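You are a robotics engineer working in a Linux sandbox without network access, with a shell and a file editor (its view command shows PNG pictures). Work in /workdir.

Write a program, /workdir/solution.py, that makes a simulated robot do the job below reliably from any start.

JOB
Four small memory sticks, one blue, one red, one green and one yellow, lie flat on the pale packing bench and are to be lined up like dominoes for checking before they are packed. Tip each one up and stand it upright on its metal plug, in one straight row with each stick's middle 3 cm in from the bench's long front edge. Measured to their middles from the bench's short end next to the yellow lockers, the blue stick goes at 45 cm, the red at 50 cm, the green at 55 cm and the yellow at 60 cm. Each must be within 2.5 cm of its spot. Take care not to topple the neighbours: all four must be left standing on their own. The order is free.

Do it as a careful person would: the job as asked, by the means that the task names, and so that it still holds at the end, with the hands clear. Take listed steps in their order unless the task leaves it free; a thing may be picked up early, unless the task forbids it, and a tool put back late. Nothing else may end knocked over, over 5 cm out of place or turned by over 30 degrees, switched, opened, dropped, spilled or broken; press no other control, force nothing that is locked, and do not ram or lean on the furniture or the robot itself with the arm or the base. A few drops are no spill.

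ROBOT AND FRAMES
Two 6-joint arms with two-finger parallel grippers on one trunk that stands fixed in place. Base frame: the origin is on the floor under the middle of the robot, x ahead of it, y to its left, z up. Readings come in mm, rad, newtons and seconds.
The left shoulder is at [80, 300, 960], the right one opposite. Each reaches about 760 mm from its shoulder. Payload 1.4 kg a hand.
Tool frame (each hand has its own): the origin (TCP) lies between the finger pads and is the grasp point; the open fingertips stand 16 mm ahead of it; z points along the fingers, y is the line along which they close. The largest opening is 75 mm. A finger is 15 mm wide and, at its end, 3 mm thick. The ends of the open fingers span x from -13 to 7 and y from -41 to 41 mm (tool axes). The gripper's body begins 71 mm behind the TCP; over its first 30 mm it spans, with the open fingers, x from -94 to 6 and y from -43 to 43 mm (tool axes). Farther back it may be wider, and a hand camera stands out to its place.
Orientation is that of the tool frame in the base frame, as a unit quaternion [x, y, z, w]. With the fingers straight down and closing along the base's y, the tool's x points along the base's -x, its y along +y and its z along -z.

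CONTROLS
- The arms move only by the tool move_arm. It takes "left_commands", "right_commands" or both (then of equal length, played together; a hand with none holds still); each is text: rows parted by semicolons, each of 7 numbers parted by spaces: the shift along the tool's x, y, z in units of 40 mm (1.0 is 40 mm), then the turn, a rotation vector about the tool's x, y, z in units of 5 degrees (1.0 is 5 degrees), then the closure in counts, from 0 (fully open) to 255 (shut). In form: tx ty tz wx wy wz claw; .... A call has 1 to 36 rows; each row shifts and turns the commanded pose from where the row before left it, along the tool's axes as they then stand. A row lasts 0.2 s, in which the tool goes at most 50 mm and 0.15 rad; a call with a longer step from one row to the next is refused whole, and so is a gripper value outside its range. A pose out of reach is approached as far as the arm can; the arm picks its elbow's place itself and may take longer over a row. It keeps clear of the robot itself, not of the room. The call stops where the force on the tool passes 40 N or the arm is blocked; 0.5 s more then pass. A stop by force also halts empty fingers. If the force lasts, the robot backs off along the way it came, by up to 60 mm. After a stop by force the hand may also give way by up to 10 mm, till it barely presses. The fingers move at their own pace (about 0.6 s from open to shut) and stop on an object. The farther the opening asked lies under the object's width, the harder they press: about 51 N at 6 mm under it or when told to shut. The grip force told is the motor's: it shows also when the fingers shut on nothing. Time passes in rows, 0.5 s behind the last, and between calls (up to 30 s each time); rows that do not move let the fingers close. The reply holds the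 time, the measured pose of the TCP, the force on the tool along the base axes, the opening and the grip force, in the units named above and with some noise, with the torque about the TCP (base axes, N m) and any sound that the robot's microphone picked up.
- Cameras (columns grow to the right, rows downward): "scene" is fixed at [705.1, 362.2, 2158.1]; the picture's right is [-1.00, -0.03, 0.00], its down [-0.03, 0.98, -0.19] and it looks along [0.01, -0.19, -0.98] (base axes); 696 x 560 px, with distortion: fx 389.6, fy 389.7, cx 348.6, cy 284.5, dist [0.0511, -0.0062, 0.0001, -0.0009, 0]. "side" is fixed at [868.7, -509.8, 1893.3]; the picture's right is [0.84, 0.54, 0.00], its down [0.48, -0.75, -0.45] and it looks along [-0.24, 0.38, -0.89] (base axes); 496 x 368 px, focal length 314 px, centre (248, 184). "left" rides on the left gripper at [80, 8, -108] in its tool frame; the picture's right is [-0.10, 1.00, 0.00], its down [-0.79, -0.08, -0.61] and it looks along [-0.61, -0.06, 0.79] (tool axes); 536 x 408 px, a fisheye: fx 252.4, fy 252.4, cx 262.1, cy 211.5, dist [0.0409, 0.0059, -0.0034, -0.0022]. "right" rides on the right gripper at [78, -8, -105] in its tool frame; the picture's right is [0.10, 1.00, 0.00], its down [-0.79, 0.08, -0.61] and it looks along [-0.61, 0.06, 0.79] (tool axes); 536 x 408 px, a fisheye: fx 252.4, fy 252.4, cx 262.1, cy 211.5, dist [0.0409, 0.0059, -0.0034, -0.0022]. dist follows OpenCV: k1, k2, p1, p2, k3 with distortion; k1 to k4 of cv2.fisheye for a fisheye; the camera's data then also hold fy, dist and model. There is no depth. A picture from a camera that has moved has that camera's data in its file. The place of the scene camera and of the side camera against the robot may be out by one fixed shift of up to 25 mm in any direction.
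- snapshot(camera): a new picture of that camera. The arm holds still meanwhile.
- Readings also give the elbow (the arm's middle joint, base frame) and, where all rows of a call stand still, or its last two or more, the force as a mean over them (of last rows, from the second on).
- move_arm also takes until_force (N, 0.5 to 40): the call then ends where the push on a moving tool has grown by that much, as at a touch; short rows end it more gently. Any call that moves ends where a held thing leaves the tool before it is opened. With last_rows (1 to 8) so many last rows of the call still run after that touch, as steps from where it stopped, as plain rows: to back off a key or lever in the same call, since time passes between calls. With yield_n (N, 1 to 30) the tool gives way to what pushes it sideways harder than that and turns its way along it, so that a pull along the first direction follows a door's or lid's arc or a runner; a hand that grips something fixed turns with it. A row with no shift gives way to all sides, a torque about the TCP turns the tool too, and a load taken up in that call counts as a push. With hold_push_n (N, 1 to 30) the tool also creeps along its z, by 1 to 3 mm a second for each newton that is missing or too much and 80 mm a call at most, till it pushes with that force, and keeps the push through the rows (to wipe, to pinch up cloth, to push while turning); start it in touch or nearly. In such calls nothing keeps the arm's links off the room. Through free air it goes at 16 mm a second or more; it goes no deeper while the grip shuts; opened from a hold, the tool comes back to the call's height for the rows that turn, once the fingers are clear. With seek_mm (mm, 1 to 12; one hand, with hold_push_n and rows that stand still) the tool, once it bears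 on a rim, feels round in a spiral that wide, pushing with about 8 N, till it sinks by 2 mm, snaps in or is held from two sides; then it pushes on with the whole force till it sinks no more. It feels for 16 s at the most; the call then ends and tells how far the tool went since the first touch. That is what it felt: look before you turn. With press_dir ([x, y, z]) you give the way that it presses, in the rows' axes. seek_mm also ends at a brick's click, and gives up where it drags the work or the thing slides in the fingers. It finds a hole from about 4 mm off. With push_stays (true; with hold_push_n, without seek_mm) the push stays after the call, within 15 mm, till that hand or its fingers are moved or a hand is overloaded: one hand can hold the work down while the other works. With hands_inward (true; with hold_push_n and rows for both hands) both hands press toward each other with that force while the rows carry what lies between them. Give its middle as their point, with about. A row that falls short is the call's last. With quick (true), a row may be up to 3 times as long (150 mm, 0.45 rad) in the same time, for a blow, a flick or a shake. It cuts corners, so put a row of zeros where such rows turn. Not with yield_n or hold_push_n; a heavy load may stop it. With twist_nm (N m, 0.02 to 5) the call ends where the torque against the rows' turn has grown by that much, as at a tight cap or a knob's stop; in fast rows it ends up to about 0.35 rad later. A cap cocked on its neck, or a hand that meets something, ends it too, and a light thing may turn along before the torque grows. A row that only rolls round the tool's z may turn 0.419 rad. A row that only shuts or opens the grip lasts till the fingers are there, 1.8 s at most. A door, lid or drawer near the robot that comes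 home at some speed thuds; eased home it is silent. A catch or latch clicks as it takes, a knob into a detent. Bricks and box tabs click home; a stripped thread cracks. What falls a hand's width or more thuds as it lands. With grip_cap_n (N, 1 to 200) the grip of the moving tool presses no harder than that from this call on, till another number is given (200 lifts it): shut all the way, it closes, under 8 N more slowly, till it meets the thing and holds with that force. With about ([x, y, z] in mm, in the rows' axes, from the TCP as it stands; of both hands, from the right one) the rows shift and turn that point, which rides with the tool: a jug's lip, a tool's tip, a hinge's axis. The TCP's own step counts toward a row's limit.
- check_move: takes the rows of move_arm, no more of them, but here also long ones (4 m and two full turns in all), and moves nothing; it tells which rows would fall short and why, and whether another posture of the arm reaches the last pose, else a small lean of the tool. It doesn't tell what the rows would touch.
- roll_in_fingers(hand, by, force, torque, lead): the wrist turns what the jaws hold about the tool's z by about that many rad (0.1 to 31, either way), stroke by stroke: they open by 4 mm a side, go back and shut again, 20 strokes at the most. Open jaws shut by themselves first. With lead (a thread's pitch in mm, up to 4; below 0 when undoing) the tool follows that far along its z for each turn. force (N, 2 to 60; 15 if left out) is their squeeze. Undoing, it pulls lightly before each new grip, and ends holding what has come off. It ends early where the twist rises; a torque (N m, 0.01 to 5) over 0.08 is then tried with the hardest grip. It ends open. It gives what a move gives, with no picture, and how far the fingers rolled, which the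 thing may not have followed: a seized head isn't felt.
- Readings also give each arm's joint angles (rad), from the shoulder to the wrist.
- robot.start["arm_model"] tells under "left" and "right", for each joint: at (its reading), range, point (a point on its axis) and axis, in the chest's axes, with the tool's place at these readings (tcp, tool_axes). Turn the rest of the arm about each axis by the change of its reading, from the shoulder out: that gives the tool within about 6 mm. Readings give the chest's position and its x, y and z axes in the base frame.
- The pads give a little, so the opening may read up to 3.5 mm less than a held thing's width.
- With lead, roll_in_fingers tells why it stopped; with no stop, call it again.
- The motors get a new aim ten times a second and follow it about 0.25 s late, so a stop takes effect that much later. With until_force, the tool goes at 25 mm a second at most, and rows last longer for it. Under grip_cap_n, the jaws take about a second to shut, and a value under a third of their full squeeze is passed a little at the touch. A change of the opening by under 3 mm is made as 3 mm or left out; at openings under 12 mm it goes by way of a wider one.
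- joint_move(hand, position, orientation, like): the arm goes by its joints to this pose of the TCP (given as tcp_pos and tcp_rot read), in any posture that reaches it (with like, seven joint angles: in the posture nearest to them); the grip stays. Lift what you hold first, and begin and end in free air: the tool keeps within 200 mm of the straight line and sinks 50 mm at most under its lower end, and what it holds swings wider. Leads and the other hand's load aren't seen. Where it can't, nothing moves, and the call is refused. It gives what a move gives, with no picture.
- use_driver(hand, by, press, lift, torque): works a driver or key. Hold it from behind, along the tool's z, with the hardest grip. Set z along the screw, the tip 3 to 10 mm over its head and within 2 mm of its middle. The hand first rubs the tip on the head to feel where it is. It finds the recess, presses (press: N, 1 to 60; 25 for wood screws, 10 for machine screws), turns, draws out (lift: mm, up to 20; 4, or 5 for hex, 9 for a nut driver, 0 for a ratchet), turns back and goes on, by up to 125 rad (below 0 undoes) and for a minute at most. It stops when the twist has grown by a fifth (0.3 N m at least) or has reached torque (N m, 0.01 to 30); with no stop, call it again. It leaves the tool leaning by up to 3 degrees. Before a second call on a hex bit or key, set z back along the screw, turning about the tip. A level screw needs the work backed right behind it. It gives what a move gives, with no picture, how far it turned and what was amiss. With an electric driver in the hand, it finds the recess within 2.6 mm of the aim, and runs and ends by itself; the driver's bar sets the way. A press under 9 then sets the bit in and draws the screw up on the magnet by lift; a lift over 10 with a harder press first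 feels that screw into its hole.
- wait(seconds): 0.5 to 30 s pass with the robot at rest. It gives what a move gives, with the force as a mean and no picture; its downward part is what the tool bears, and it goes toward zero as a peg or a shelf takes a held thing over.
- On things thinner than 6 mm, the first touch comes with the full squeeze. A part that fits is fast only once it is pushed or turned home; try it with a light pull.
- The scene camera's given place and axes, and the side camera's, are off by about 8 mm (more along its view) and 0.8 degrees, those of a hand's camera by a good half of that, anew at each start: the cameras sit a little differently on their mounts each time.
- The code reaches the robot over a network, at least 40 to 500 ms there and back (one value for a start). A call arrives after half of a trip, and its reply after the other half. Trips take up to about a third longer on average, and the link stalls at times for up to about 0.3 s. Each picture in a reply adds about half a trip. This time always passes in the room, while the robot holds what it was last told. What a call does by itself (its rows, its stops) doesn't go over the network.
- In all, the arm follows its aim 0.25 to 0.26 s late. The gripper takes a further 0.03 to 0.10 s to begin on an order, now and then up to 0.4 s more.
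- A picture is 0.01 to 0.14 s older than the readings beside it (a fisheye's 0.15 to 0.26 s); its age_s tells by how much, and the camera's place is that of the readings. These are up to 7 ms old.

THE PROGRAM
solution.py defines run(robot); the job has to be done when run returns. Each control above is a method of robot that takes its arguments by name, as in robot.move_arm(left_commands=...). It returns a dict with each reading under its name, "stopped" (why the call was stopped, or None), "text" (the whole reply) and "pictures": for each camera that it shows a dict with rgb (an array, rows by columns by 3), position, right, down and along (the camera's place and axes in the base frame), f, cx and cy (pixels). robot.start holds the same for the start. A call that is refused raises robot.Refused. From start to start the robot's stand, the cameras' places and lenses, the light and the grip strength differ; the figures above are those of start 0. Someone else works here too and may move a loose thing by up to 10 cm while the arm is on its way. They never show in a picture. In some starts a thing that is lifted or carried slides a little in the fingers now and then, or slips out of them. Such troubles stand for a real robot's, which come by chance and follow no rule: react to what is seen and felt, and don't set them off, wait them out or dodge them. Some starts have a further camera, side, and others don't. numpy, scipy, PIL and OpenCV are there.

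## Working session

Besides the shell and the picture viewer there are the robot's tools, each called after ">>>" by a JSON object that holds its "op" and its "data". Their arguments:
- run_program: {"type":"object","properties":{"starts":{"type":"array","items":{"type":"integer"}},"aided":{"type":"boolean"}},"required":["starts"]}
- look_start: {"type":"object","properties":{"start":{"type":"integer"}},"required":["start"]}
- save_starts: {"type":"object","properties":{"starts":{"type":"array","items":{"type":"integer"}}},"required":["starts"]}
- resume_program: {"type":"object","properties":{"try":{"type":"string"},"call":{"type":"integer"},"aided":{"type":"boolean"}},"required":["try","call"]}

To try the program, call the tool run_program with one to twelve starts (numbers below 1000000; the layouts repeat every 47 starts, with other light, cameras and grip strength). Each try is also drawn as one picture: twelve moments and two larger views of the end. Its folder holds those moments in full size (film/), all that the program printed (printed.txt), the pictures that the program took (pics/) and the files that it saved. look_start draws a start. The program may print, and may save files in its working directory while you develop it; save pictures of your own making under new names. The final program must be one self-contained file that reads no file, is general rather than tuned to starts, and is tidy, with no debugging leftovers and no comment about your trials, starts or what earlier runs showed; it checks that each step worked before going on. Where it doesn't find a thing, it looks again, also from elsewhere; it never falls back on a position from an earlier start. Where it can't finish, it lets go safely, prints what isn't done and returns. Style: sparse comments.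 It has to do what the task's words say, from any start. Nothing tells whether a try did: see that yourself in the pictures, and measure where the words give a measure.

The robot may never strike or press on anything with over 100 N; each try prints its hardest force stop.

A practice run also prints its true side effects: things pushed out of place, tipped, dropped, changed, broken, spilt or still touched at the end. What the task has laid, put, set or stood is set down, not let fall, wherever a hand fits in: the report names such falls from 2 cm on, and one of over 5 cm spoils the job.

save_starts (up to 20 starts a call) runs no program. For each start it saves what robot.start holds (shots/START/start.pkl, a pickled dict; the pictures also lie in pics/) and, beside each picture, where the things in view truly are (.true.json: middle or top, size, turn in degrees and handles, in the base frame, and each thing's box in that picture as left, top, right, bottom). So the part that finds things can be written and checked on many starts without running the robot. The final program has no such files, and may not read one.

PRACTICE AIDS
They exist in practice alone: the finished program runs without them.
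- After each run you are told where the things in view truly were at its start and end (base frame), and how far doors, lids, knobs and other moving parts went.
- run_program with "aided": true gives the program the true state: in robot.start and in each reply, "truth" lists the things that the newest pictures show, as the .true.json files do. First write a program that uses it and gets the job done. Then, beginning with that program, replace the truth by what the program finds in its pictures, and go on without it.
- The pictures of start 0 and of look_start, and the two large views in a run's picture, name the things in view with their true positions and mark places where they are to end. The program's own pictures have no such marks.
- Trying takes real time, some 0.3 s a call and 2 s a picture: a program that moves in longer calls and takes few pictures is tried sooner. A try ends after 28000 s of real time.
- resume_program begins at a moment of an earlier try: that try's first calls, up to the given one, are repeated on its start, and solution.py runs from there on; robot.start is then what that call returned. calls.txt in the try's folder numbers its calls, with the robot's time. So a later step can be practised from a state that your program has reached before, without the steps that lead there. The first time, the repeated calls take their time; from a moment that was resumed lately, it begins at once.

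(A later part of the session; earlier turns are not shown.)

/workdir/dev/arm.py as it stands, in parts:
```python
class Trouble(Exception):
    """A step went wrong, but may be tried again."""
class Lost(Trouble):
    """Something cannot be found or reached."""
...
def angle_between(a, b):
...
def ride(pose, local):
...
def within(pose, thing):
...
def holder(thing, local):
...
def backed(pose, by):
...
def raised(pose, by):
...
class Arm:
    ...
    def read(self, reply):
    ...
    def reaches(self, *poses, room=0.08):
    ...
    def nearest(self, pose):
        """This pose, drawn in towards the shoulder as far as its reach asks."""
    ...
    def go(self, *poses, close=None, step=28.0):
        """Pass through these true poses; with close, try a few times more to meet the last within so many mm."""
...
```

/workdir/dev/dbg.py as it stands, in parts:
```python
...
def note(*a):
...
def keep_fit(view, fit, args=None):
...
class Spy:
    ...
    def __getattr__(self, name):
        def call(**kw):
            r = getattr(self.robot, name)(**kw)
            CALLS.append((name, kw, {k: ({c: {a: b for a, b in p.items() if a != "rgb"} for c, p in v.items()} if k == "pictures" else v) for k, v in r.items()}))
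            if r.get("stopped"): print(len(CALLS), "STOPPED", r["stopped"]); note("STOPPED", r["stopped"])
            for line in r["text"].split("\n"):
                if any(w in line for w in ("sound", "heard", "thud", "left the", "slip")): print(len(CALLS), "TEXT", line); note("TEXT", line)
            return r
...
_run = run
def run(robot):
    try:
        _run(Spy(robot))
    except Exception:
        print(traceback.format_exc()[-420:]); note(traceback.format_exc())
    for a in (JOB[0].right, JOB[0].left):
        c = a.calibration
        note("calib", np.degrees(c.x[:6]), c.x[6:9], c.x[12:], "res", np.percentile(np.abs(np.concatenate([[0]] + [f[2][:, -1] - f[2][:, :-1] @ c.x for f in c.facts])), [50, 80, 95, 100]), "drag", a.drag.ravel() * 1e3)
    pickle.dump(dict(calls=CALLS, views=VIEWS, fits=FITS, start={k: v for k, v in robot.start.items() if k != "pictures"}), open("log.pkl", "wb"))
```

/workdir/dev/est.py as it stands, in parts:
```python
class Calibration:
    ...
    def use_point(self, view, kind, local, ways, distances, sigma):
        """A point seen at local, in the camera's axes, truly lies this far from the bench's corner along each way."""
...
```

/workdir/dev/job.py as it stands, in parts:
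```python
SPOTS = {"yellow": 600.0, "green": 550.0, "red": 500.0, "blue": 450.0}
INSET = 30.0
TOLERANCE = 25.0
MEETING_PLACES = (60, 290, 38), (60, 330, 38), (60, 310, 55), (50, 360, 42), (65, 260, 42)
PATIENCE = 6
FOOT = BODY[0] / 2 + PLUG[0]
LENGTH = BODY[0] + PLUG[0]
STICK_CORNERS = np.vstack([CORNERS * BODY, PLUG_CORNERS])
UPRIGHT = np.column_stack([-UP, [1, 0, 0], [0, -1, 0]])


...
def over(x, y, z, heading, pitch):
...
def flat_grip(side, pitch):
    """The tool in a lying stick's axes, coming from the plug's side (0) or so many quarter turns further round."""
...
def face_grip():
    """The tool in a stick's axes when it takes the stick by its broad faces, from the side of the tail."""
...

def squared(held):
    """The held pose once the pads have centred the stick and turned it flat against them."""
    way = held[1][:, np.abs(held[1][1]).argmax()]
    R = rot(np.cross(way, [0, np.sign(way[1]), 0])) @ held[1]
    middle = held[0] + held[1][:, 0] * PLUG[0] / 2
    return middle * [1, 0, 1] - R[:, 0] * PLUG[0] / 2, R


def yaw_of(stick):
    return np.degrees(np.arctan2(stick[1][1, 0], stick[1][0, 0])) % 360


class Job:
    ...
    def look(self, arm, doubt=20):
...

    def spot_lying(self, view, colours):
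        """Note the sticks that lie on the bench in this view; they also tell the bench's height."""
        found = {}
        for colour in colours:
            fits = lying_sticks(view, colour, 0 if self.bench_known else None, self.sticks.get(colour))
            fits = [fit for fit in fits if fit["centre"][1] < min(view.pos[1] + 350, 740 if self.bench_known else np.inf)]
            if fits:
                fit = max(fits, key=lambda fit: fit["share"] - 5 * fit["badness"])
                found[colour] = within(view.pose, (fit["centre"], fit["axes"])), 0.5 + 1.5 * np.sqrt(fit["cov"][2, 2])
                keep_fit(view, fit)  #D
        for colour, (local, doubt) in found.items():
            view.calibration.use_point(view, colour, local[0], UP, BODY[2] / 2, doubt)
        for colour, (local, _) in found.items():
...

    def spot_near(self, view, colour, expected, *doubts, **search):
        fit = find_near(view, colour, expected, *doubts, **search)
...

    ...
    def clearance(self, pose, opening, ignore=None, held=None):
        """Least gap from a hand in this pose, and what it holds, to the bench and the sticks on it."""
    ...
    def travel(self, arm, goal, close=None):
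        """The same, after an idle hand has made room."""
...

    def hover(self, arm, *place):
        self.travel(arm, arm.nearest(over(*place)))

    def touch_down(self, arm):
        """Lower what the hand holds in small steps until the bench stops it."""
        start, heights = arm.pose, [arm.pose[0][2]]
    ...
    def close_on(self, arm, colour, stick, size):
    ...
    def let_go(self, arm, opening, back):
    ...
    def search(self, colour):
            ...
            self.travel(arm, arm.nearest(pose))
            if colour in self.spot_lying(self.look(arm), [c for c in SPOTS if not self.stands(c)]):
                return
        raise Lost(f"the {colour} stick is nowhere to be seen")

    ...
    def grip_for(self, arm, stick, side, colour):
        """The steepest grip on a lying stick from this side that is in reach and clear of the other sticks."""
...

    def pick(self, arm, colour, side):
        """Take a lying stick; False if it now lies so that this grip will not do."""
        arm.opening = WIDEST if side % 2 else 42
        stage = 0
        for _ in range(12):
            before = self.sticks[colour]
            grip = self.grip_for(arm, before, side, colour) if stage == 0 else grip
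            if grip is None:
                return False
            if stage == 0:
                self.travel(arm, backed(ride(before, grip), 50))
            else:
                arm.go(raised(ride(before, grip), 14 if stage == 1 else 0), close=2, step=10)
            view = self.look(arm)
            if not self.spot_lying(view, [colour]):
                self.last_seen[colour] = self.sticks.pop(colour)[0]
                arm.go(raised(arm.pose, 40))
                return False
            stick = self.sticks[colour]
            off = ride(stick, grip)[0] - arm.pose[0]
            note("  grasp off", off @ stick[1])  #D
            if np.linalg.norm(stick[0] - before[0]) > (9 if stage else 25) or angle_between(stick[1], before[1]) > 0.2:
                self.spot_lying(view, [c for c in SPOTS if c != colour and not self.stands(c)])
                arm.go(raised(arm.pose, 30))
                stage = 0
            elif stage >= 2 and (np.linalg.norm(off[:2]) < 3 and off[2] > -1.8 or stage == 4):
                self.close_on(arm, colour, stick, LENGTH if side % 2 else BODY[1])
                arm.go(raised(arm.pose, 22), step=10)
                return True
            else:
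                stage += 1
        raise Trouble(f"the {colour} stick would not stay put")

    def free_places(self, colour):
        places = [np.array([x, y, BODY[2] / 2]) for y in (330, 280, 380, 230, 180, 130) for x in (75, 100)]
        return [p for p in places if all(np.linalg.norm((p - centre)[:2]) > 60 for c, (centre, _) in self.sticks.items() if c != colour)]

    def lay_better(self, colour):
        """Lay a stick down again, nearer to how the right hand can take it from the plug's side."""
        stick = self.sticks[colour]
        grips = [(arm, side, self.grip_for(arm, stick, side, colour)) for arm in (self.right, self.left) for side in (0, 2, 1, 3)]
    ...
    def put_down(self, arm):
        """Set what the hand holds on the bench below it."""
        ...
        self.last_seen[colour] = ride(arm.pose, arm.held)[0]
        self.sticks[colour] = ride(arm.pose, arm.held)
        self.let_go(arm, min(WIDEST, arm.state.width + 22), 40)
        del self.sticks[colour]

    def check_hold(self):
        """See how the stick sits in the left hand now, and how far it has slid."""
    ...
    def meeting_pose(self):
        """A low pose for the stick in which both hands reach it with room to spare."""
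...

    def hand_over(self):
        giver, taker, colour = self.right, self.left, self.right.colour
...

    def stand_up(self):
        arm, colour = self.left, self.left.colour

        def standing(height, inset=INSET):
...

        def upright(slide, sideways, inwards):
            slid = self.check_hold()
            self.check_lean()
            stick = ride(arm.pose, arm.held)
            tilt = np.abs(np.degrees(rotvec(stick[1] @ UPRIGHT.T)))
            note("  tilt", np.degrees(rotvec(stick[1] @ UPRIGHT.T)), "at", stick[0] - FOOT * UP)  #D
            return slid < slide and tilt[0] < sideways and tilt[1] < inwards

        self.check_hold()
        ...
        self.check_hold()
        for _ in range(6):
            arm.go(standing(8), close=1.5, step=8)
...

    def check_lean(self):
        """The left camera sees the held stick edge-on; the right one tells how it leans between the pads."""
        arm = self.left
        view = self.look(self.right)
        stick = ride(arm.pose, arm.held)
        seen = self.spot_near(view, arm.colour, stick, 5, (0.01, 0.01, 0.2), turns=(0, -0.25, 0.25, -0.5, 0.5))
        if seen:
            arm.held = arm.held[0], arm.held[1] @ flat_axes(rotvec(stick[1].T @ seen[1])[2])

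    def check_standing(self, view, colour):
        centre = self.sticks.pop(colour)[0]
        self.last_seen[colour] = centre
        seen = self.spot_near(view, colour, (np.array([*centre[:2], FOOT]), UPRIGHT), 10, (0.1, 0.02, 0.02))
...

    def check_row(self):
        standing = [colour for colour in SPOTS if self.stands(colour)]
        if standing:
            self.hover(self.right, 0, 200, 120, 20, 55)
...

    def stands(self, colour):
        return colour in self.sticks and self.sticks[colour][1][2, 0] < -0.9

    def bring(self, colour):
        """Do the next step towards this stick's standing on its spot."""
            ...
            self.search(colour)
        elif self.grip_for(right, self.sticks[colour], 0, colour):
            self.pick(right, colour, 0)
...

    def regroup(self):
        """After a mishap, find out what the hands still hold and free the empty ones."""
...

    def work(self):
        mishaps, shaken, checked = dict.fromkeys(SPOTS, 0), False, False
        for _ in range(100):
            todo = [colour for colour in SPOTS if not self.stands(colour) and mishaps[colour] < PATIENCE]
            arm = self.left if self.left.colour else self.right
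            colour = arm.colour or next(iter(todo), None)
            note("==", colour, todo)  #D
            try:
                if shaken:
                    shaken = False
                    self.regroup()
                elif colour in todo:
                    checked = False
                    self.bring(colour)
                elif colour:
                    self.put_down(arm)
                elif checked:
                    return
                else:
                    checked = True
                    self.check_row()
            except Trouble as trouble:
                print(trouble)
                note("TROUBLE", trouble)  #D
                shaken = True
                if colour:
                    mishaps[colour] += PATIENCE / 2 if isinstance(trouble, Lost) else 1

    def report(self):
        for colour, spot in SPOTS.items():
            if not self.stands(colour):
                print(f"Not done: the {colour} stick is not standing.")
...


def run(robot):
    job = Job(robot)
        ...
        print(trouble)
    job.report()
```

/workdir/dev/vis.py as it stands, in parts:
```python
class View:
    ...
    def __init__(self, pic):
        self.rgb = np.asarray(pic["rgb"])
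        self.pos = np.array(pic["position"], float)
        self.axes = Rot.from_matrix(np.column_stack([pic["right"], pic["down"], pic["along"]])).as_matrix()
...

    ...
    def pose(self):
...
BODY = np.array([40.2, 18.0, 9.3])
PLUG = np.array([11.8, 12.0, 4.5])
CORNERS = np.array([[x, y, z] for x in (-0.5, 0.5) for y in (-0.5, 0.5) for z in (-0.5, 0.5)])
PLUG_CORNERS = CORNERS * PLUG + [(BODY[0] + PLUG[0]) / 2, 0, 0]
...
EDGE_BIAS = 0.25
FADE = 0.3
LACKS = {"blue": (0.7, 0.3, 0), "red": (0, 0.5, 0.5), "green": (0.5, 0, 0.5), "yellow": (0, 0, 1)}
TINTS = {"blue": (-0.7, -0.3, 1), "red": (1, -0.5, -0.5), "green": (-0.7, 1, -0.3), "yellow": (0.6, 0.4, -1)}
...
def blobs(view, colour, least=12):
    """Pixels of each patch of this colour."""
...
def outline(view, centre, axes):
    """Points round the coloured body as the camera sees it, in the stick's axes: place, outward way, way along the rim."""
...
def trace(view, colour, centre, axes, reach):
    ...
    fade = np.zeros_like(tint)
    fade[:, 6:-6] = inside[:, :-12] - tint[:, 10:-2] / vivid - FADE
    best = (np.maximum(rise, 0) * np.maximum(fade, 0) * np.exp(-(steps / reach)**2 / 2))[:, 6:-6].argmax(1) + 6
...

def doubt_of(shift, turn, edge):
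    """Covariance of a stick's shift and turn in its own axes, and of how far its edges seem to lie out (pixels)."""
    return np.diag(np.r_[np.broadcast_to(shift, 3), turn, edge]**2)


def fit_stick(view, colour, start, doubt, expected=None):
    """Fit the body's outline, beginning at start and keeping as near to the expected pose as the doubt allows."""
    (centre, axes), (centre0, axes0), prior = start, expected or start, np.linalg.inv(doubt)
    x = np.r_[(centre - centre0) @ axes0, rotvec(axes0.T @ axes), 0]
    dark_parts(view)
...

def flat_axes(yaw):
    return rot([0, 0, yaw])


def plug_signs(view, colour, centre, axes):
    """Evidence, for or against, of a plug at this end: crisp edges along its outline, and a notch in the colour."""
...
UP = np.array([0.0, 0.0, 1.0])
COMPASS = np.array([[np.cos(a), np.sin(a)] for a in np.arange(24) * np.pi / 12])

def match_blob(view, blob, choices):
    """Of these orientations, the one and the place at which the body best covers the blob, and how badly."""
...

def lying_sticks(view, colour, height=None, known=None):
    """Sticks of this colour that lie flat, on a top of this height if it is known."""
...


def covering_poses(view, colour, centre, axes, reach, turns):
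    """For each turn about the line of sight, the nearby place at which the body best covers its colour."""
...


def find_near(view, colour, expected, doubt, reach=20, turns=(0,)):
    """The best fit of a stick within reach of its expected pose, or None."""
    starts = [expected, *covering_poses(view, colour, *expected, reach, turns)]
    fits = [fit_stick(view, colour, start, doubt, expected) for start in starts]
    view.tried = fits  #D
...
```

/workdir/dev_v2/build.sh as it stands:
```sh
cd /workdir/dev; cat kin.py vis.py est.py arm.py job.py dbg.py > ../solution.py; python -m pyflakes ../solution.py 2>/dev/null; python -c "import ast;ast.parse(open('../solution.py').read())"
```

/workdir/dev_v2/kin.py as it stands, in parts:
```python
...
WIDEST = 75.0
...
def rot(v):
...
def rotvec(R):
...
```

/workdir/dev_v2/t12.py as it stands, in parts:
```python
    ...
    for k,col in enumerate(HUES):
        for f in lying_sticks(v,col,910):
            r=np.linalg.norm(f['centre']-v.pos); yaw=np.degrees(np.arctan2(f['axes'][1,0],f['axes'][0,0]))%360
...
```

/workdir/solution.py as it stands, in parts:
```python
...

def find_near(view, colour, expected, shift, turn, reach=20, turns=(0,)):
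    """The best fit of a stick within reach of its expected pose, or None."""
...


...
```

View /workdir/m1.png

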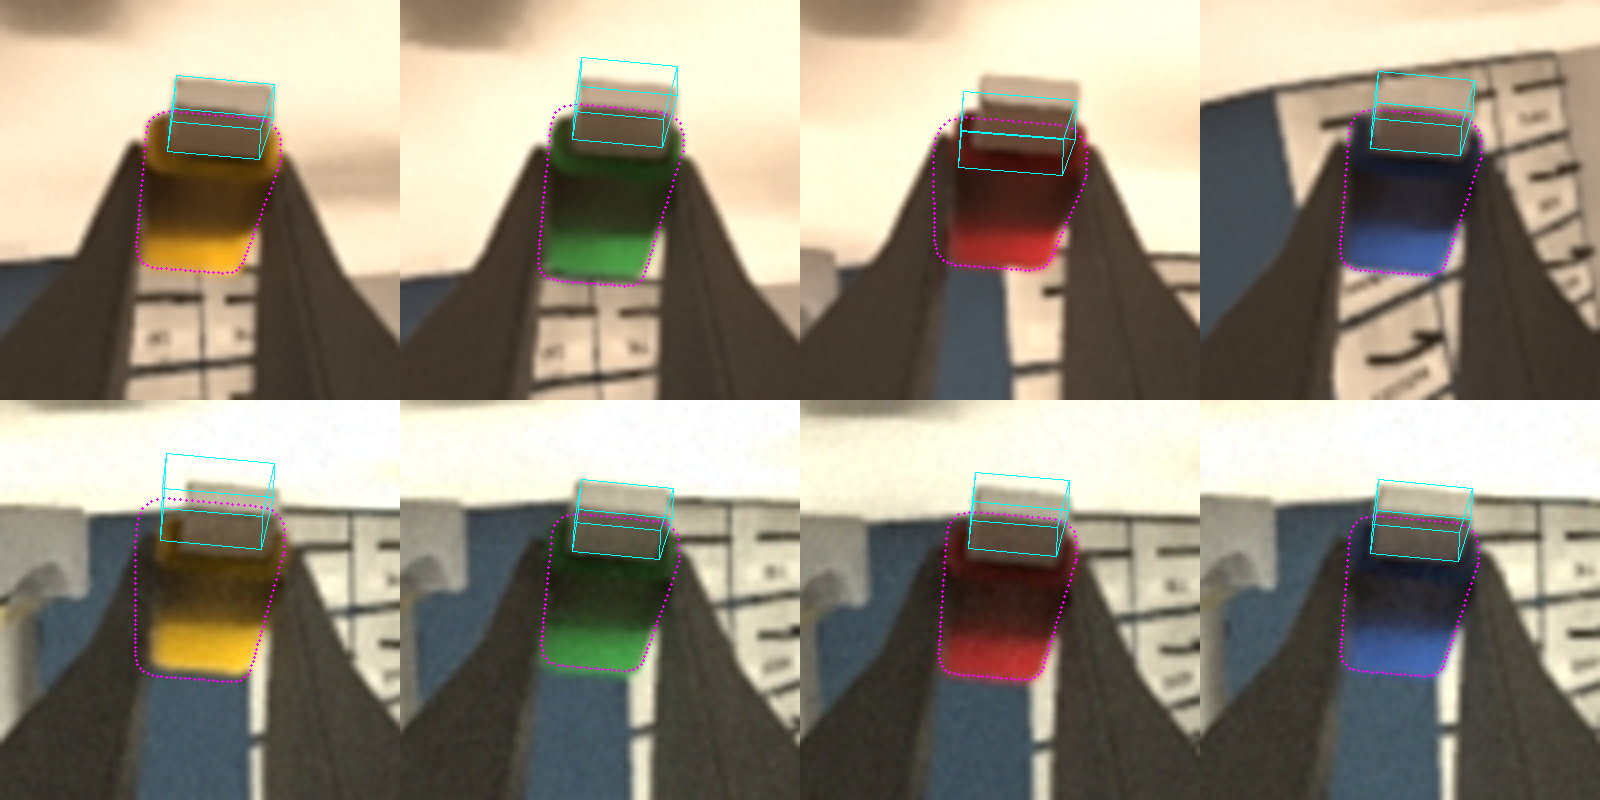

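```bash
cd /workdir/dev; python - <<'E'
def rep(a,b):
    global s
    assert a in s, a
    s=s.replace(a,b)
def between_(a,b,new):
    global s
    i=s.index(a); j=s.index(b,i) if b else len(s)
    s=s[:i]+new+s[j:]
s=open('vis.py').read()
rep('/ vivid - FADE','/ vivid - 0.3'); rep('FADE = 0.3\n','')
rep('''def doubt_of(shift, turn, edge):
    """Covariance of a stick's shift and turn in its own axes, and of how far its edges seem to lie out (pixels)."""
    return np.diag(np.r_[np.broadcast_to(shift, 3), turn, edge]**2)


def fit_stick(view, colour, start, doubt, expected=None):
    """Fit the body's outline, beginning at start and keeping as near to the expected pose as the doubt allows."""
    (centre, axes), (centre0, axes0), prior = start, expected or start, np.linalg.inv(doubt)
''','''def fit_stick(view, colour, start, shift, turn, expected=None):
    """Fit the body's outline. shift and turn say how far, in the stick's axes, it may be from the expected pose."""
    (centre, axes), (centre0, axes0) = start, expected or start
    prior = np.diag(np.r_[np.broadcast_to(shift, 3), turn, 0.08]**-2)
''')
rep('def find_near(view, colour, expected, doubt, reach','def find_near(view, colour, expected, shift, turn, reach')
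rep('fit_stick(view, colour, start, doubt, expected)','fit_stick(view, colour, start, shift, turn, expected)')
between_('def lying_sticks(','def covering_poses','''def rest_height(axes):
    return -(STICK_CORNERS @ axes[2]).min()


def resting_sticks(view, colour, rest, level_known, known=None):
    """Sticks of this colour that rest in this way; known is the pose in which this one was seen before."""
    found, spin = [], np.abs(rest[2])
    for blob in blobs(view, colour, 60):
        if len(blob) > 6000 or blob.min() < 3 or (blob.max(0) > np.array(view.rgb.shape[1::-1]) - 4).any():
            continue
        badness, centre, axes = match_blob(view, blob, [yawed(a) @ rest for a in np.arange(18) * np.pi / 18])
        if badness > 0.08 or centre[2] > view.pos[2] - 20:
            continue
        if level_known and abs(centre[2] - rest_height(rest)) > 6 + 0.2 * view.pos[2]:
            continue
        fits = [fit_stick(view, colour, (centre, yawed(turn) @ axes), 40, 0.003 + 0.3 * spin) for turn in (0, np.pi)]
        fits = [dict(fit, badness=badness, plug=plug_signs(view, colour, fit["centre"], fit["axes"])) for fit in fits if fit and fit["share"] > 0.6]
        for fit in fits:
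            if known and np.linalg.norm(fit["centre"] - known[0]) < 12 and fit["axes"][:, 0] @ known[1][:, 0] > 0.95:
                fit["plug"] += 0.4
        if fits and max(fit["plug"] for fit in fits) > 0.25:
            found.append(max(fits, key=lambda fit: fit["plug"]))
            found[-1]["all"] = [round(float(fit["plug"]), 2) for fit in fits]  #D
    if known and not found and np.abs(known[1][2]) @ spin > 0.9 and np.linalg.norm(known[0] - view.pos) < 200:
        fit = fit_stick(view, colour, known, 4 - 2 * spin, 0.003 + 0.05 * spin)
        if fit and fit["share"] > 0.7 and fit["count"] > 30:
            found.append(dict(fit, badness=0))
    return found


''')
s=s.replace('flat_axes','yawed')
rep('''COMPASS = ''','''STICK_CORNERS = np.vstack([CORNERS * BODY, PLUG_CORNERS])
FLAT, ON_EDGE, UPRIGHT = np.eye(3), rot([np.pi / 2, 0, 0]), np.column_stack([-UP, [1, 0, 0], [0, -1, 0]])
COMPASS = ''')
open('vis.py','w').write(s)

s=open('job.py').read()
s=s.replace('flat_axes','yawed').replace('spot_lying','spot_resting')
rep('''STICK_CORNERS = np.vstack([CORNERS * BODY, PLUG_CORNERS])
UPRIGHT = np.column_stack([-UP, [1, 0, 0], [0, -1, 0]])
''','')
between_('def squared(held):','def yaw_of','''def snapped(axes, onto):
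    """These axes, turned just so far that one of them runs along onto."""
    way = axes[:, np.abs(onto @ axes).argmax()]
    return rot(np.cross(way, onto * np.sign(way @ onto))) @ axes


def squared(held):
    """The held pose once the pads have centred the stick and turned it flat against them."""
    middle, axes = held[0] + held[1][:, 0] * PLUG[0] / 2, snapped(held[1], np.array([0, 1, 0]))
    return middle * [1, 0, 1] - axes[:, 0] * PLUG[0] / 2, axes


''')
between_('    def spot_resting(','    def spot_near','''    def spot_resting(self, view, colours):
        """Note the sticks that rest on the bench in this view; they also tell the bench's height."""
        found = {}
        for colour in colours:
            for rest in (FLAT, ON_EDGE, UPRIGHT) if self.bench_known else (FLAT,):
                fits = resting_sticks(view, colour, rest, self.bench_known, self.sticks.get(colour))
                fits = [fit for fit in fits if fit["centre"][1] < view.pos[1] + 350 and (not self.bench_known or in_work_area(fit["centre"]))]
                if fits:
                    fit = max(fits, key=lambda fit: fit["share"] - 5 * fit["badness"])
                    doubt = 0.5 + 1.5 * np.sqrt(rest[2] @ fit["cov"][:3, :3] @ rest[2])
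                    found[colour] = within(view.pose, (fit["centre"], fit["axes"])), rest_height(rest), doubt
                    keep_fit(view, fit)  #D
                    break
        for colour, (local, height, doubt) in found.items():
            view.calibration.use_point(view, colour, local[0], UP, height, doubt)
        for colour, (local, _, _) in found.items():
            (centre, axes), known = ride(view.pose, local), self.sticks.get(colour)
            if known is None or np.linalg.norm(local[0]) < 200 or np.linalg.norm(centre - known[0]) > 20:
                self.sticks[colour] = centre, snapped(axes, UP)
            note(f"  {colour} rests", np.abs(axes[2]).argmax(), centre, "yaw %.1f" % yaw_of((centre, axes)))  #D
        return found

''')
rep('''def yaw_of(stick):''','''def in_work_area(point):
    return -10 < point[0] < 300 and -10 < point[1] < 740


def yaw_of(stick):''')
rep('''    def hover(self, arm, *place):
        self.travel(arm, arm.nearest(over(*place)))
''','''    def hover(self, arm, *place):
        goal = arm.nearest(over(*place))
        if np.linalg.norm(goal[0] - arm.pose[0]) > 8 or angle_between(goal[1], arm.pose[1]) > 0.05:
            self.travel(arm, goal)
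''')
rep('''            stick = self.sticks[colour]
            off = ride(stick, grip)[0] - arm.pose[0]
''','''            stick = self.sticks[colour]
            off = ride(stick, grip)[0] - arm.pose[0]
''')
rep('''                arm.go(raised(arm.pose, 30))
                stage = 0
''','''                arm.go(raised(arm.pose, 30))
                return False
''')
between_('    def pick(self','    def free_places','''    def pick(self, arm, colour, side):
        """Take a stick that lies flat; False if it no longer lies as it did."""
        stick = self.sticks[colour]
        grip = self.grip_for(arm, stick, side, colour)
        arm.opening = WIDEST if side % 2 else 42
        self.travel(arm, backed(ride(stick, grip), 50))
        for height in (14, 0, 0, 0, None):
            view, before = self.look(arm), stick
            if not self.spot_resting(view, [colour]):
                self.last_seen[colour] = self.sticks.pop(colour)[0]
                arm.go(raised(arm.pose, 30))
                return False
            stick = self.sticks[colour]
            if np.linalg.norm(stick[0] - before[0]) > (20 if height == 14 else 9) or angle_between(stick[1], before[1]) > 0.2:
                self.spot_resting(view, [other for other in self.unplaced() if other != colour])
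                arm.go(raised(arm.pose, 30))
                return False
            off = ride(stick, grip)[0] - arm.pose[0]
            note("  grasp off", off @ stick[1])  #D
            if height is None or np.linalg.norm(off[:2]) < 3 and abs(off[2]) < 1.8:
                break
            arm.go(raised(ride(stick, grip), height), close=2, step=10)
        self.close_on(arm, colour, stick, LENGTH if side % 2 else BODY[1])
        arm.go(raised(arm.pose, 22), step=10)
        return True

    def tip_flat(self, colour):
        """Push a stick that lies on a narrow side over onto its face."""
        centre, axes = self.sticks[colour]
        level = np.array([*centre[:2], BODY[1] - 1]), np.column_stack([axes[:, 0], np.cross(UP, axes[:, 0]), UP])
        for arm, side, pitch, way in itertools.product((self.right, self.left), (0, 2), (55, 45), (30, -30)):
            astride, push = ride(level, flat_grip(side, pitch)), way * axes[:, 2]
            pushed = astride[0] + push, astride[1]
            poses = raised(astride, 30), astride, pushed, raised(pushed, 30)
            if (centre + push)[0] > 20 and arm.reaches(*poses) and min(self.clearance(pose, 42, colour) for pose in poses) > 3:
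                arm.opening = 42
                self.travel(arm, poses[0], close=2)
                self.last_seen[colour] = self.sticks.pop(colour)[0] + push / 2
                return arm.go(*poses[1:], step=8)
        raise Lost(f"the {colour} stick lies out of reach")

''')
rep('''[c for c in SPOTS if not self.stands(c)]):
                return''','''self.unplaced()):
                return''')
between_('    def hand_over(self):','    def stand_up(self):','''    def reach_for(self, colour, stick):
        """Bring the left hand's open fingers round a stick's broad faces; gives the last view and the stick's pose."""
        arm = self.left
        arm.opening = 31
        self.travel(arm, backed(ride(stick, face_grip()), 50))
        for back in (22, 0, 0, 0, None):
            view = self.look(arm)
            if back == 22:
                stick = self.spot_near(view, colour, stick, 8, (0.01, 0.3, 0.01), turns=(0, -0.2, 0.2, -0.4, 0.4))
            else:
                stick = self.spot_near(view, colour, stick, 4, (0.01, 0.05, 0.01))
            if not stick:
                raise Trouble(f"the left hand does not see the {colour} stick")
            off = within(arm.pose, ride(stick, face_grip()))[0]
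            note("  grasp off", off)  #D
            if back is None or abs(off[1]) < 2 and np.linalg.norm(off) < 3.2:
                return view, stick
            arm.go(backed(ride(stick, face_grip()), back), close=2, step=10)

    def hand_over(self):
        giver, taker, colour = self.right, self.left, self.right.colour
        meeting = self.meeting_pose()
        self.failed_meeting = meeting[0][1]
        self.travel(giver, holder(meeting, giver.held), close=3)
        self.look(giver)
        offered = ride(giver.pose, giver.held)
        mishap(self, "meeting", giver)  #D
        view, stick = self.reach_for(colour, offered)
        local = within(view.pose, stick)
        taker.calibration.use_point(view, "other hand", local[0], np.eye(3), offered[0], 2.5)
        self.close_on(taker, colour, ride(view.pose, local), BODY[2])
        self.failed_meeting = None
        self.let_go(giver, 42, 55)

    def take_standing(self, colour):
        centre, axes = self.sticks[colour]
        stick = centre, axes @ rot([np.pi * (axes[0, 1] < 0), 0, 0])
        if not self.left.reaches(ride(stick, face_grip())):
            raise Lost(f"the {colour} stick stands out of reach")
        self.close_on(self.left, colour, self.reach_for(colour, stick)[1], BODY[2])
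        self.left.go(raised(self.left.pose, 16), step=10)

''')
between_('        self.check_hold()\n        self.hover(self.right, 30','        for _ in range(6):','''        self.check_hold()
        mishap(self, "taken", arm)  #D
        self.hover(self.right, -40, 200, 105, 50, 35)
        self.travel(arm, standing(16, INSET + 15))
        self.check_hold()
        mishap(self, "row", arm)  #D
''')
rep('''        self.sticks[colour] = ride(arm.pose, arm.held)
        self.let_go(arm, 32, 60)
''','''        mishap(self, "release", arm)  #D
        self.sticks[colour] = ride(arm.pose, arm.held)
        self.let_go(arm, 32, 60)
''')
between_('    def check_lean(self):','    def check_standing','''    def check_lean(self):
        """The left camera sees the held stick edge-on; the right one tells how it leans between the pads."""
        arm = self.left
        stick = ride(arm.pose, arm.held)
        for x, gap, z, heading, pitch in ((-60, 115, 105, 50, 35), (-90, 140, 85, 45, 25)):
            self.hover(self.right, x, SPOTS[arm.colour] - gap, z, heading, pitch)
            seen = self.spot_near(self.look(self.right), arm.colour, stick, 4, (0.01, 0.01, 0.2), turns=(0, -0.25, 0.25, -0.5, 0.5))
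            if seen:
                arm.held = arm.held[0], arm.held[1] @ yawed(rotvec(stick[1].T @ seen[1])[2])
                return

''')
rep('''        standing = [colour for colour in SPOTS if self.stands(colour)]
''','''        standing = [colour for colour in SPOTS if self.placed(colour)]
''')
between_('    def stands(self, colour):','    def bring','''    def placed(self, colour):
        centre, axes = self.sticks.get(colour, (None, FLAT))
        return axes[2, 0] < -0.9 and np.linalg.norm(centre[:2] - [INSET, SPOTS[colour]]) < TOLERANCE

    def unplaced(self):
        return [colour for colour in SPOTS if not self.placed(colour)]

''')
rep('TOLERANCE = 25.0','TOLERANCE = 12.0')
rep('''        elif self.grip_for(right,''','''        elif abs(self.sticks[colour][1][2, 0]) > 0.7:
            self.take_standing(colour)
        elif abs(self.sticks[colour][1][2, 1]) > 0.7:
            self.tip_flat(colour)
        elif self.grip_for(right,''')
rep('''[colour for colour in SPOTS if not self.stands(colour) and mishaps[colour] < PATIENCE]''','''[colour for colour in self.unplaced() if mishaps[colour] < PATIENCE]''')
between_('    def report(self):','def run(robot)','\n')
rep('''    job.report()
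''','''    for colour in job.unplaced():
        print(f"Not done: the {colour} stick does not stand on its spot.")
''')
open('job.py','w').write(s)
s=open('dbg.py').read()
s+='''
import os
PLAN = {}
def mishap(job, where, arm):
    key = (where, arm.colour)
    if key in PLAN:
        how = PLAN.pop(key)
        print("practice drop:", key, how); note("PRACTICE", key, how)
        if where == "release":
            stick = ride(arm.pose, arm.held)
            foot = stick[0] - FOOT * UP
            R = rot(np.radians(how))
            arm.go((foot + 2 * UP + R @ (arm.pose[0] - foot), R @ arm.pose[1]), step=8)
            return
        if how is not None:
            stick = ride(arm.pose, arm.held)
            arm.go(holder((stick[0] + how[:3], rot(np.radians(how[3:])) @ stick[1]), arm.held))
        arm.grip(45); arm.go(backed(arm.pose, 0)); arm.grip(0)
        raise Trouble("practice drop")
note(os.getcwd())
'''
open('dbg.py','w').write(s)
E
sed -i 's/lying_sticks(v,col,910)/lying_sticks(v,col)/' t12.py; sh build.sh; sed -n '/def stand_up/,/def check_lean/p' job.py
```

```text
    def stand_up(self):
        arm, colour = self.left, self.left.colour

        def standing(height, inset=INSET):
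            return holder((np.array([inset, SPOTS[colour], FOOT + height]), UPRIGHT), arm.held)

        def upright(slide, sideways, inwards):
            slid = self.check_hold()
            self.check_lean()
            stick = ride(arm.pose, arm.held)
            tilt = np.abs(np.degrees(rotvec(stick[1] @ UPRIGHT.T)))
            note("  tilt", np.degrees(rotvec(stick[1] @ UPRIGHT.T)), "at", stick[0] - FOOT * UP)  #D
            return slid < slide and tilt[0] < sideways and tilt[1] < inwards

        self.check_hold()
        mishap(self, "taken", arm)  #D
        self.hover(self.right, -40, 200, 105, 50, 35)
        self.travel(arm, standing(16, INSET + 15))
        self.check_hold()
        mishap(self, "row", arm)  #D
        for _ in range(6):
            arm.go(standing(8), close=1.5, step=8)
            if not upright(2, 1.5, 3):
                continue
            self.touch_down(arm)
            if upright(3, 2.5, 6):
                break
            arm.go(raised(arm.pose, 10), step=8)
        else:
            raise Trouble(f"the {colour} stick could not be brought upright")
        mishap(self, "release", arm)  #D
        self.sticks[colour] = ride(arm.pose, arm.held)
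        self.let_go(arm, 32, 60)
        if not self.check_standing(self.look(arm), colour):
            raise Trouble(f"the {colour} stick did not stay standing")
        self.hover(self.right, 20, 200, 100, 20, 55)
        self.hover(arm, -30, 450, 120, -35, 35)

    def check_lean(self):
```

```bash
cd /workdir/dev; python - <<'E'
def rep(a,b):
    global s
    assert a in s, a
    s=s.replace(a,b)
s=open('job.py').read()
rep('TOLERANCE = 12.0','TOLERANCE = 15.0')
rep('PATIENCE = 6','PATIENCE = 40')
i=s.index('    def work(self):'); j=s.index('def run(robot)')
s=s[:i]+'''    def work(self):
        """Go on step by step; a stick that has cost too much effort is set down and left."""
        effort, shaken, checked = dict.fromkeys([*SPOTS, None], 0), False, False
        while True:
            todo = [colour for colour in self.unplaced() if effort[colour] < PATIENCE]
            arm = self.left if self.left.colour else self.right
            colour = arm.colour or next(iter(todo), None)
            note("==", colour, todo)  #D
            effort[colour] += 1
            if colour is None and checked or effort[colour] > 2 * PATIENCE:
                return
            try:
                if shaken:
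                    shaken = False
                    self.regroup()
                elif colour in todo:
                    checked = False
                    self.bring(colour)
                elif colour:
                    self.put_down(arm)
                else:
                    self.check_row()
                    checked = True
            except Trouble as trouble:
                print(trouble)
                note("TROUBLE", trouble)  #D
                shaken = True
                effort[colour] += 15 if isinstance(trouble, Lost) else 3


'''+s[j:]
open('job.py','w').write(s)
s=open('dbg.py').read()
rep('''        _run(Spy(robot))''','''        PLAN.update(PLANS.get(round(float(np.sum(robot.start["pictures"]["scene"]["position"])), 1), {}))
        _run(Spy(robot))''')
rep('note(os.getcwd())\n','')
open('dbg.py','w').write(s)
E
cat > plans.py <<'E'
import pickle,sys,numpy as np
P=eval(open(sys.argv[1]).read()) if len(sys.argv)>1 else {}
out={}
for n,p in P.items():
    s=pickle.load(open(f'/workdir/shots/{n}/start.pkl','rb'))
    out[round(float(np.sum(s['pictures']['scene']['position'])),1)]=p
open('plan_tail.py','w').write('PLANS = '+repr(out)+'\n')
E
cat > p1.txt <<'E'
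{16:{("meeting","yellow"):None,("row","red"):None},
 17:{("taken","green"):None,("row","blue"):None},
 18:{("release","green"):(-9,0,0)},
 19:{("release","red"):(0,16,0),("taken","yellow"):None},
 20:{("meeting","green"):(0,0,0,0,0,-60),("release","blue"):(9,0,0)},
 21:{("row","yellow"):(20,0,0,0,30,0),("meeting","blue"):None},
}
E
python plans.py p1.txt; sed -i 's/job.py dbg.py >/job.py dbg.py plan_tail.py >/' build.sh; sh build.sh; cat plan_tail.py
```

```text
PLANS = {3252.2: {('meeting', 'yellow'): None, ('row', 'red'): None}, 3021.7: {('taken', 'green'): None, ('row', 'blue'): None}, 2809.1: {('release', 'green'): (-9, 0, 0)}, 2923.7: {('release', 'red'): (0, 16, 0), ('taken', 'yellow'): None}, 2789.4: {('meeting', 'green'): (0, 0, 0, 0, 0, -60), ('release', 'blue'): (9, 0, 0)}, 3156.8: {('row', 'yellow'): (20, 0, 0, 0, 30, 0), ('meeting', 'blue'): None}}
```

>>> {"op": "run_program", "data": {"starts": [16,17,18,19,20,21,22,23], "aided": true}}

```text
start 16: the program ran to its end; ended at 438 s after 355 calls; force stops 0; side effects: printer2 stick on the floor; picture: runs/013_start16/film.png
truly, at the start (base frame, mm): yellow memory stick middle [584.0, -101.0, 914.0], turned 110.0 degrees; packing bench top top [830.0, 250.0, 910.0], turned 90.0 degrees; green memory stick middle [584.0, -151.0, 914.0], turned 110.0 degrees; red memory stick middle [584.0, -201.0, 914.0], turned 110.0 degrees; blue memory stick middle [584.0, -251.0, 914.0], turned 110.0 degrees; marker pen middle [650.0, 500.0, 919.0], turned 90.0 degrees
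truly, at the end (base frame, mm): yellow memory stick middle [563.0, 241.0, 936.0], turned 180.0 degrees; packing bench top top [830.0, 250.0, 910.0], turned 90.0 degrees; green memory stick middle [561.0, 192.0, 936.0], turned 180.0 degrees; red memory stick middle [339.0, 211.0, 4.0], turned -12.0 degrees; blue memory stick middle [562.0, 94.0, 936.0], turned -180.0 degrees; marker pen middle [650.0, 500.0, 919.0], turned 90.0 degrees
practice drop: ('meeting', 'yellow') None
practice drop
practice drop: ('row', 'red') None
201 TEXT heard: thud, thud
202 TEXT heard: thud
practice drop
the red stick is nowhere to be seen
the red stick is nowhere to be seen
Not done: the red stick does not stand on its spot.

start 17: the program ran to its end; ended at 409 s after 274 calls; force stops 0; side effects: none; picture: runs/013_start17/film.png
truly, at the start (base frame, mm): yellow memory stick middle [534.0, -101.0, 914.0], turned 110.0 degrees; packing bench top top [780.0, 250.0, 910.0], turned 90.0 degrees; green memory stick middle [534.0, -151.0, 914.0], turned 110.0 degrees; red memory stick middle [534.0, -201.0, 914.0], turned 110.0 degrees; blue memory stick middle [534.0, -251.0, 914.0], turned 110.0 degrees; marker pen middle [600.0, 500.0, 919.0], turned 90.0 degrees
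truly, at the end (base frame, mm): yellow memory stick middle [513.0, 240.0, 936.0], turned 180.0 degrees; packing bench top top [780.0, 250.0, 910.0], turned 90.0 degrees; green memory stick middle [507.0, 190.0, 936.0], turned 180.0 degrees; red memory stick middle [512.0, 139.0, 936.0], turned -180.0 degrees; blue memory stick middle [507.0, 88.0, 936.0], turned 180.0 degrees; marker pen middle [600.0, 500.0, 919.0], turned 90.0 degrees
practice drop: ('taken', 'green') None
practice drop
practice drop: ('row', 'blue') None
practice drop

start 18: the program ran to its end; ended at 682 s after 345 calls; force stops 0; side effects: none; picture: runs/013_start18/film.png
truly, at the start (base frame, mm): yellow memory stick middle [534.0, -151.0, 914.0], turned 110.0 degrees; packing bench top top [780.0, 200.0, 910.0], turned 90.0 degrees; green memory stick middle [534.0, -201.0, 914.0], turned 110.0 degrees; red memory stick middle [534.0, -251.0, 914.0], turned 110.0 degrees; blue memory stick middle [534.0, -301.0, 914.0], turned 110.0 degrees; marker pen middle [600.0, 450.0, 919.0], turned 90.0 degrees; packing list middle [650.0, 650.0, 910.0], its own corners [[761.0, 585.0, 910.0], [748.0, 733.0, 910.0], [539.0, 715.0, 911.0], [552.0, 567.0, 911.0]], 100% lying open
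truly, at the end (base frame, mm): yellow memory stick middle [512.0, 190.0, 936.0], turned 180.0 degrees; packing bench top top [780.0, 200.0, 910.0], turned 90.0 degrees; green memory stick middle [512.0, 153.0, 914.0], turned 180.0 degrees; red memory stick middle [512.0, 91.0, 936.0], turned 180.0 degrees; blue memory stick middle [514.0, 42.0, 936.0], turned 180.0 degrees; marker pen middle [600.0, 450.0, 919.0], turned 90.0 degrees
truly, parts that move: kit cabinet axle bearing drawer slides from 0 (shut) to 156 (open) mm: 0 at the start, 0 to 0 on the way, 0 at the end; kit cabinet cap drawer slides from 0 (shut) to 156 (open) mm: 0 at the start, 0 to 0 on the way, 0 at the end
practice drop: ('release', 'green') (-9, 0, 0)
the green stick did not stay standing
Not done: the green stick does not stand on its spot.

start 19: the program ran to its end; ended at 497 s after 345 calls; force stops 0; side effects: printer2 stick is still touched; picture: runs/013_start19/film.png
truly, at the start (base frame, mm): yellow memory stick middle [584.0, -101.0, 914.0], turned 110.0 degrees; packing bench top top [830.0, 250.0, 910.0], turned 90.0 degrees; green memory stick middle [584.0, -151.0, 914.0], turned 110.0 degrees; red memory stick middle [584.0, -201.0, 914.0], turned 110.0 degrees; blue memory stick middle [584.0, -251.0, 914.0], turned 110.0 degrees; marker pen middle [650.0, 500.0, 919.0], turned 90.0 degrees
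truly, at the end (base frame, mm): yellow memory stick middle [559.0, 243.0, 936.0], turned 180.0 degrees; packing bench top top [830.0, 250.0, 910.0], turned 90.0 degrees; green memory stick middle [568.0, 193.0, 936.0], turned 180.0 degrees; red memory stick middle [606.0, 127.0, 936.0], turned -90.0 degrees; blue memory stick middle [584.0, -251.0, 914.0], turned 110.0 degrees; tape dispenser middle [950.0, 180.0, 946.0], turned -110.0 degrees; marker pen middle [650.0, 500.0, 919.0], turned 90.0 degrees
practice drop: ('taken', 'yellow') None
practice drop
practice drop: ('release', 'red') (0, 16, 0)
the red stick did not stay standing
the left hand has no clear way
the left hand has no clear way
the left hand has no clear way
the left hand has no clear way
the right arm cannot reach there
the right arm cannot reach there
the right arm cannot reach there
the right arm cannot reach there
the right arm cannot reach there
the right arm cannot reach there
the right arm cannot reach there
the right arm cannot reach there
the right arm cannot reach there
the right arm cannot reach there
the right arm cannot reach there
the right arm cannot reach there
Not done: the red stick does not stand on its spot.
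Not done: the blue stick does not stand on its spot.

start 20: the program ran to its end; ended at 702 s after 558 calls; force stops 0; side effects: none; picture: runs/013_start20/film.png
truly, at the start (base frame, mm): yellow memory stick middle [534.0, -101.0, 914.0], turned 110.0 degrees; packing bench top top [780.0, 250.0, 910.0], turned 90.0 degrees; green memory stick middle [534.0, -151.0, 914.0], turned 110.0 degrees; red memory stick middle [534.0, -201.0, 914.0], turned 110.0 degrees; blue memory stick middle [534.0, -251.0, 914.0], turned 110.0 degrees; marker pen middle [600.0, 500.0, 919.0], turned 90.0 degrees
truly, at the end (base frame, mm): yellow memory stick middle [511.0, 245.0, 936.0], turned 180.0 degrees; packing bench top top [780.0, 250.0, 910.0], turned 90.0 degrees; green memory stick middle [509.0, 193.0, 936.0], turned 180.0 degrees; red memory stick middle [511.0, 142.0, 936.0], turned 180.0 degrees; blue memory stick middle [555.0, -21.0, 914.0], turned -100.0 degrees; marker pen middle [600.0, 500.0, 919.0], turned 90.0 degrees
practice drop: ('meeting', 'green') (0, 0, 0, 0, 0, -60)
practice drop
practice drop: ('release', 'blue') (9, 0, 0)
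the blue stick did not stay standing
Not done: the blue stick does not stand on its spot.

start 21: the program ran to its end; ended at 652 s after 451 calls; force stops 0; side effects: none; picture: runs/013_start21/film.png
truly, at the start (base frame, mm): yellow memory stick middle [534.0, -151.0, 914.0], turned 110.0 degrees; packing bench top top [780.0, 200.0, 910.0], turned 90.0 degrees; green memory stick middle [534.0, -201.0, 914.0], turned 110.0 degrees; red memory stick middle [534.0, -251.0, 914.0], turned 110.0 degrees; blue memory stick middle [534.0, -301.0, 914.0], turned 110.0 degrees; marker pen middle [600.0, 450.0, 919.0], turned 90.0 degrees; packing list middle [650.0, 650.0, 910.0], its own corners [[761.0, 585.0, 910.0], [748.0, 733.0, 910.0], [539.0, 715.0, 911.0], [552.0, 567.0, 911.0]], 100% lying open
truly, at the end (base frame, mm): yellow memory stick middle [576.0, 235.0, 914.0], turned -137.0 degrees; packing bench top top [780.0, 200.0, 910.0], turned 90.0 degrees; green memory stick middle [512.0, 141.0, 936.0], turned -180.0 degrees; red memory stick middle [513.0, 90.0, 936.0], turned -180.0 degrees; blue memory stick middle [503.0, 45.0, 914.0], turned -85.0 degrees; marker pen middle [600.0, 450.0, 919.0], turned 90.0 degrees
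truly, parts that move: kit cabinet cap drawer slides from 0 (shut) to 156 (open) mm: 0 at the start, 0 to 0 on the way, 0 at the end; kit cabinet axle bearing drawer slides from 0 (shut) to 156 (open) mm: 0 at the start, 0 to 0 on the way, 0 at the end; kit cabinet reducer drawer slides from 0 (shut) to 156 (open) mm: 0 at the start, 0 to 0 on the way, 0 at the end; kit cabinet rook drawer slides from 0 (shut) to 156 (open) mm: 0 at the start, 0 to 0 on the way, 0 at the end; kit cabinet tyre drawer slides from 0 (shut) to 156 (open) mm: 0 at the start, 0 to 0 on the way, 0 at the end; kit cabinet house drawer slides from 0 (shut) to 156 (open) mm: 0 at the start, 0 to 0 on the way, 0 at the end; kit cabinet box drawer slides from 0 (shut) to 156 (open) mm: 0 at the start, 0 to 0 on the way, 0 at the end
practice drop: ('row', 'yellow') (20, 0, 0, 0, 30, 0)
practice drop
the left hand has no clear way
the left hand has no clear way
practice drop: ('meeting', 'blue') None
practice drop
Not done: the yellow stick does not stand on its spot.
Not done: the blue stick does not stand on its spot.

start 22: the program ran to its end; ended at 356 s after 252 calls; force stops 0; side effects: none; picture: runs/013_start22/film.png
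truly, at the start (base frame, mm): yellow memory stick middle [584.0, -101.0, 914.0], turned 110.0 degrees; packing bench top top [830.0, 250.0, 910.0], turned 90.0 degrees; green memory stick middle [584.0, -151.0, 914.0], turned 110.0 degrees; red memory stick middle [584.0, -201.0, 914.0], turned 110.0 degrees; blue memory stick middle [584.0, -251.0, 914.0], turned 110.0 degrees; marker pen middle [650.0, 500.0, 919.0], turned 90.0 degrees
truly, at the end (base frame, mm): yellow memory stick middle [564.0, 242.0, 936.0], turned 180.0 degrees; packing bench top top [830.0, 250.0, 910.0], turned 90.0 degrees; green memory stick middle [564.0, 191.0, 936.0], turned 180.0 degrees; red memory stick middle [564.0, 140.0, 936.0], turned 179.0 degrees; blue memory stick middle [565.0, 89.0, 936.0], turned 180.0 degrees; marker pen middle [650.0, 500.0, 919.0], turned 90.0 degrees

start 23: the program ran to its end; ended at 339 s after 243 calls; force stops 0; side effects: none; picture: runs/013_start23/film.png
truly, at the start (base frame, mm): yellow memory stick middle [534.0, -101.0, 914.0], turned 110.0 degrees; packing bench top top [780.0, 250.0, 910.0], turned 90.0 degrees; green memory stick middle [534.0, -151.0, 914.0], turned 110.0 degrees; red memory stick middle [534.0, -201.0, 914.0], turned 110.0 degrees; blue memory stick middle [534.0, -251.0, 914.0], turned 110.0 degrees; marker pen middle [600.0, 500.0, 919.0], turned 90.0 degrees
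truly, at the end (base frame, mm): yellow memory stick middle [511.0, 246.0, 936.0], turned 180.0 degrees; packing bench top top [780.0, 250.0, 910.0], turned 90.0 degrees; green memory stick middle [514.0, 193.0, 936.0], turned 180.0 degrees; red memory stick middle [516.0, 140.0, 936.0], turned 180.0 degrees; blue memory stick middle [514.0, 90.0, 936.0], turned 180.0 degrees; marker pen middle [600.0, 500.0, 919.0], turned 90.0 degrees
```

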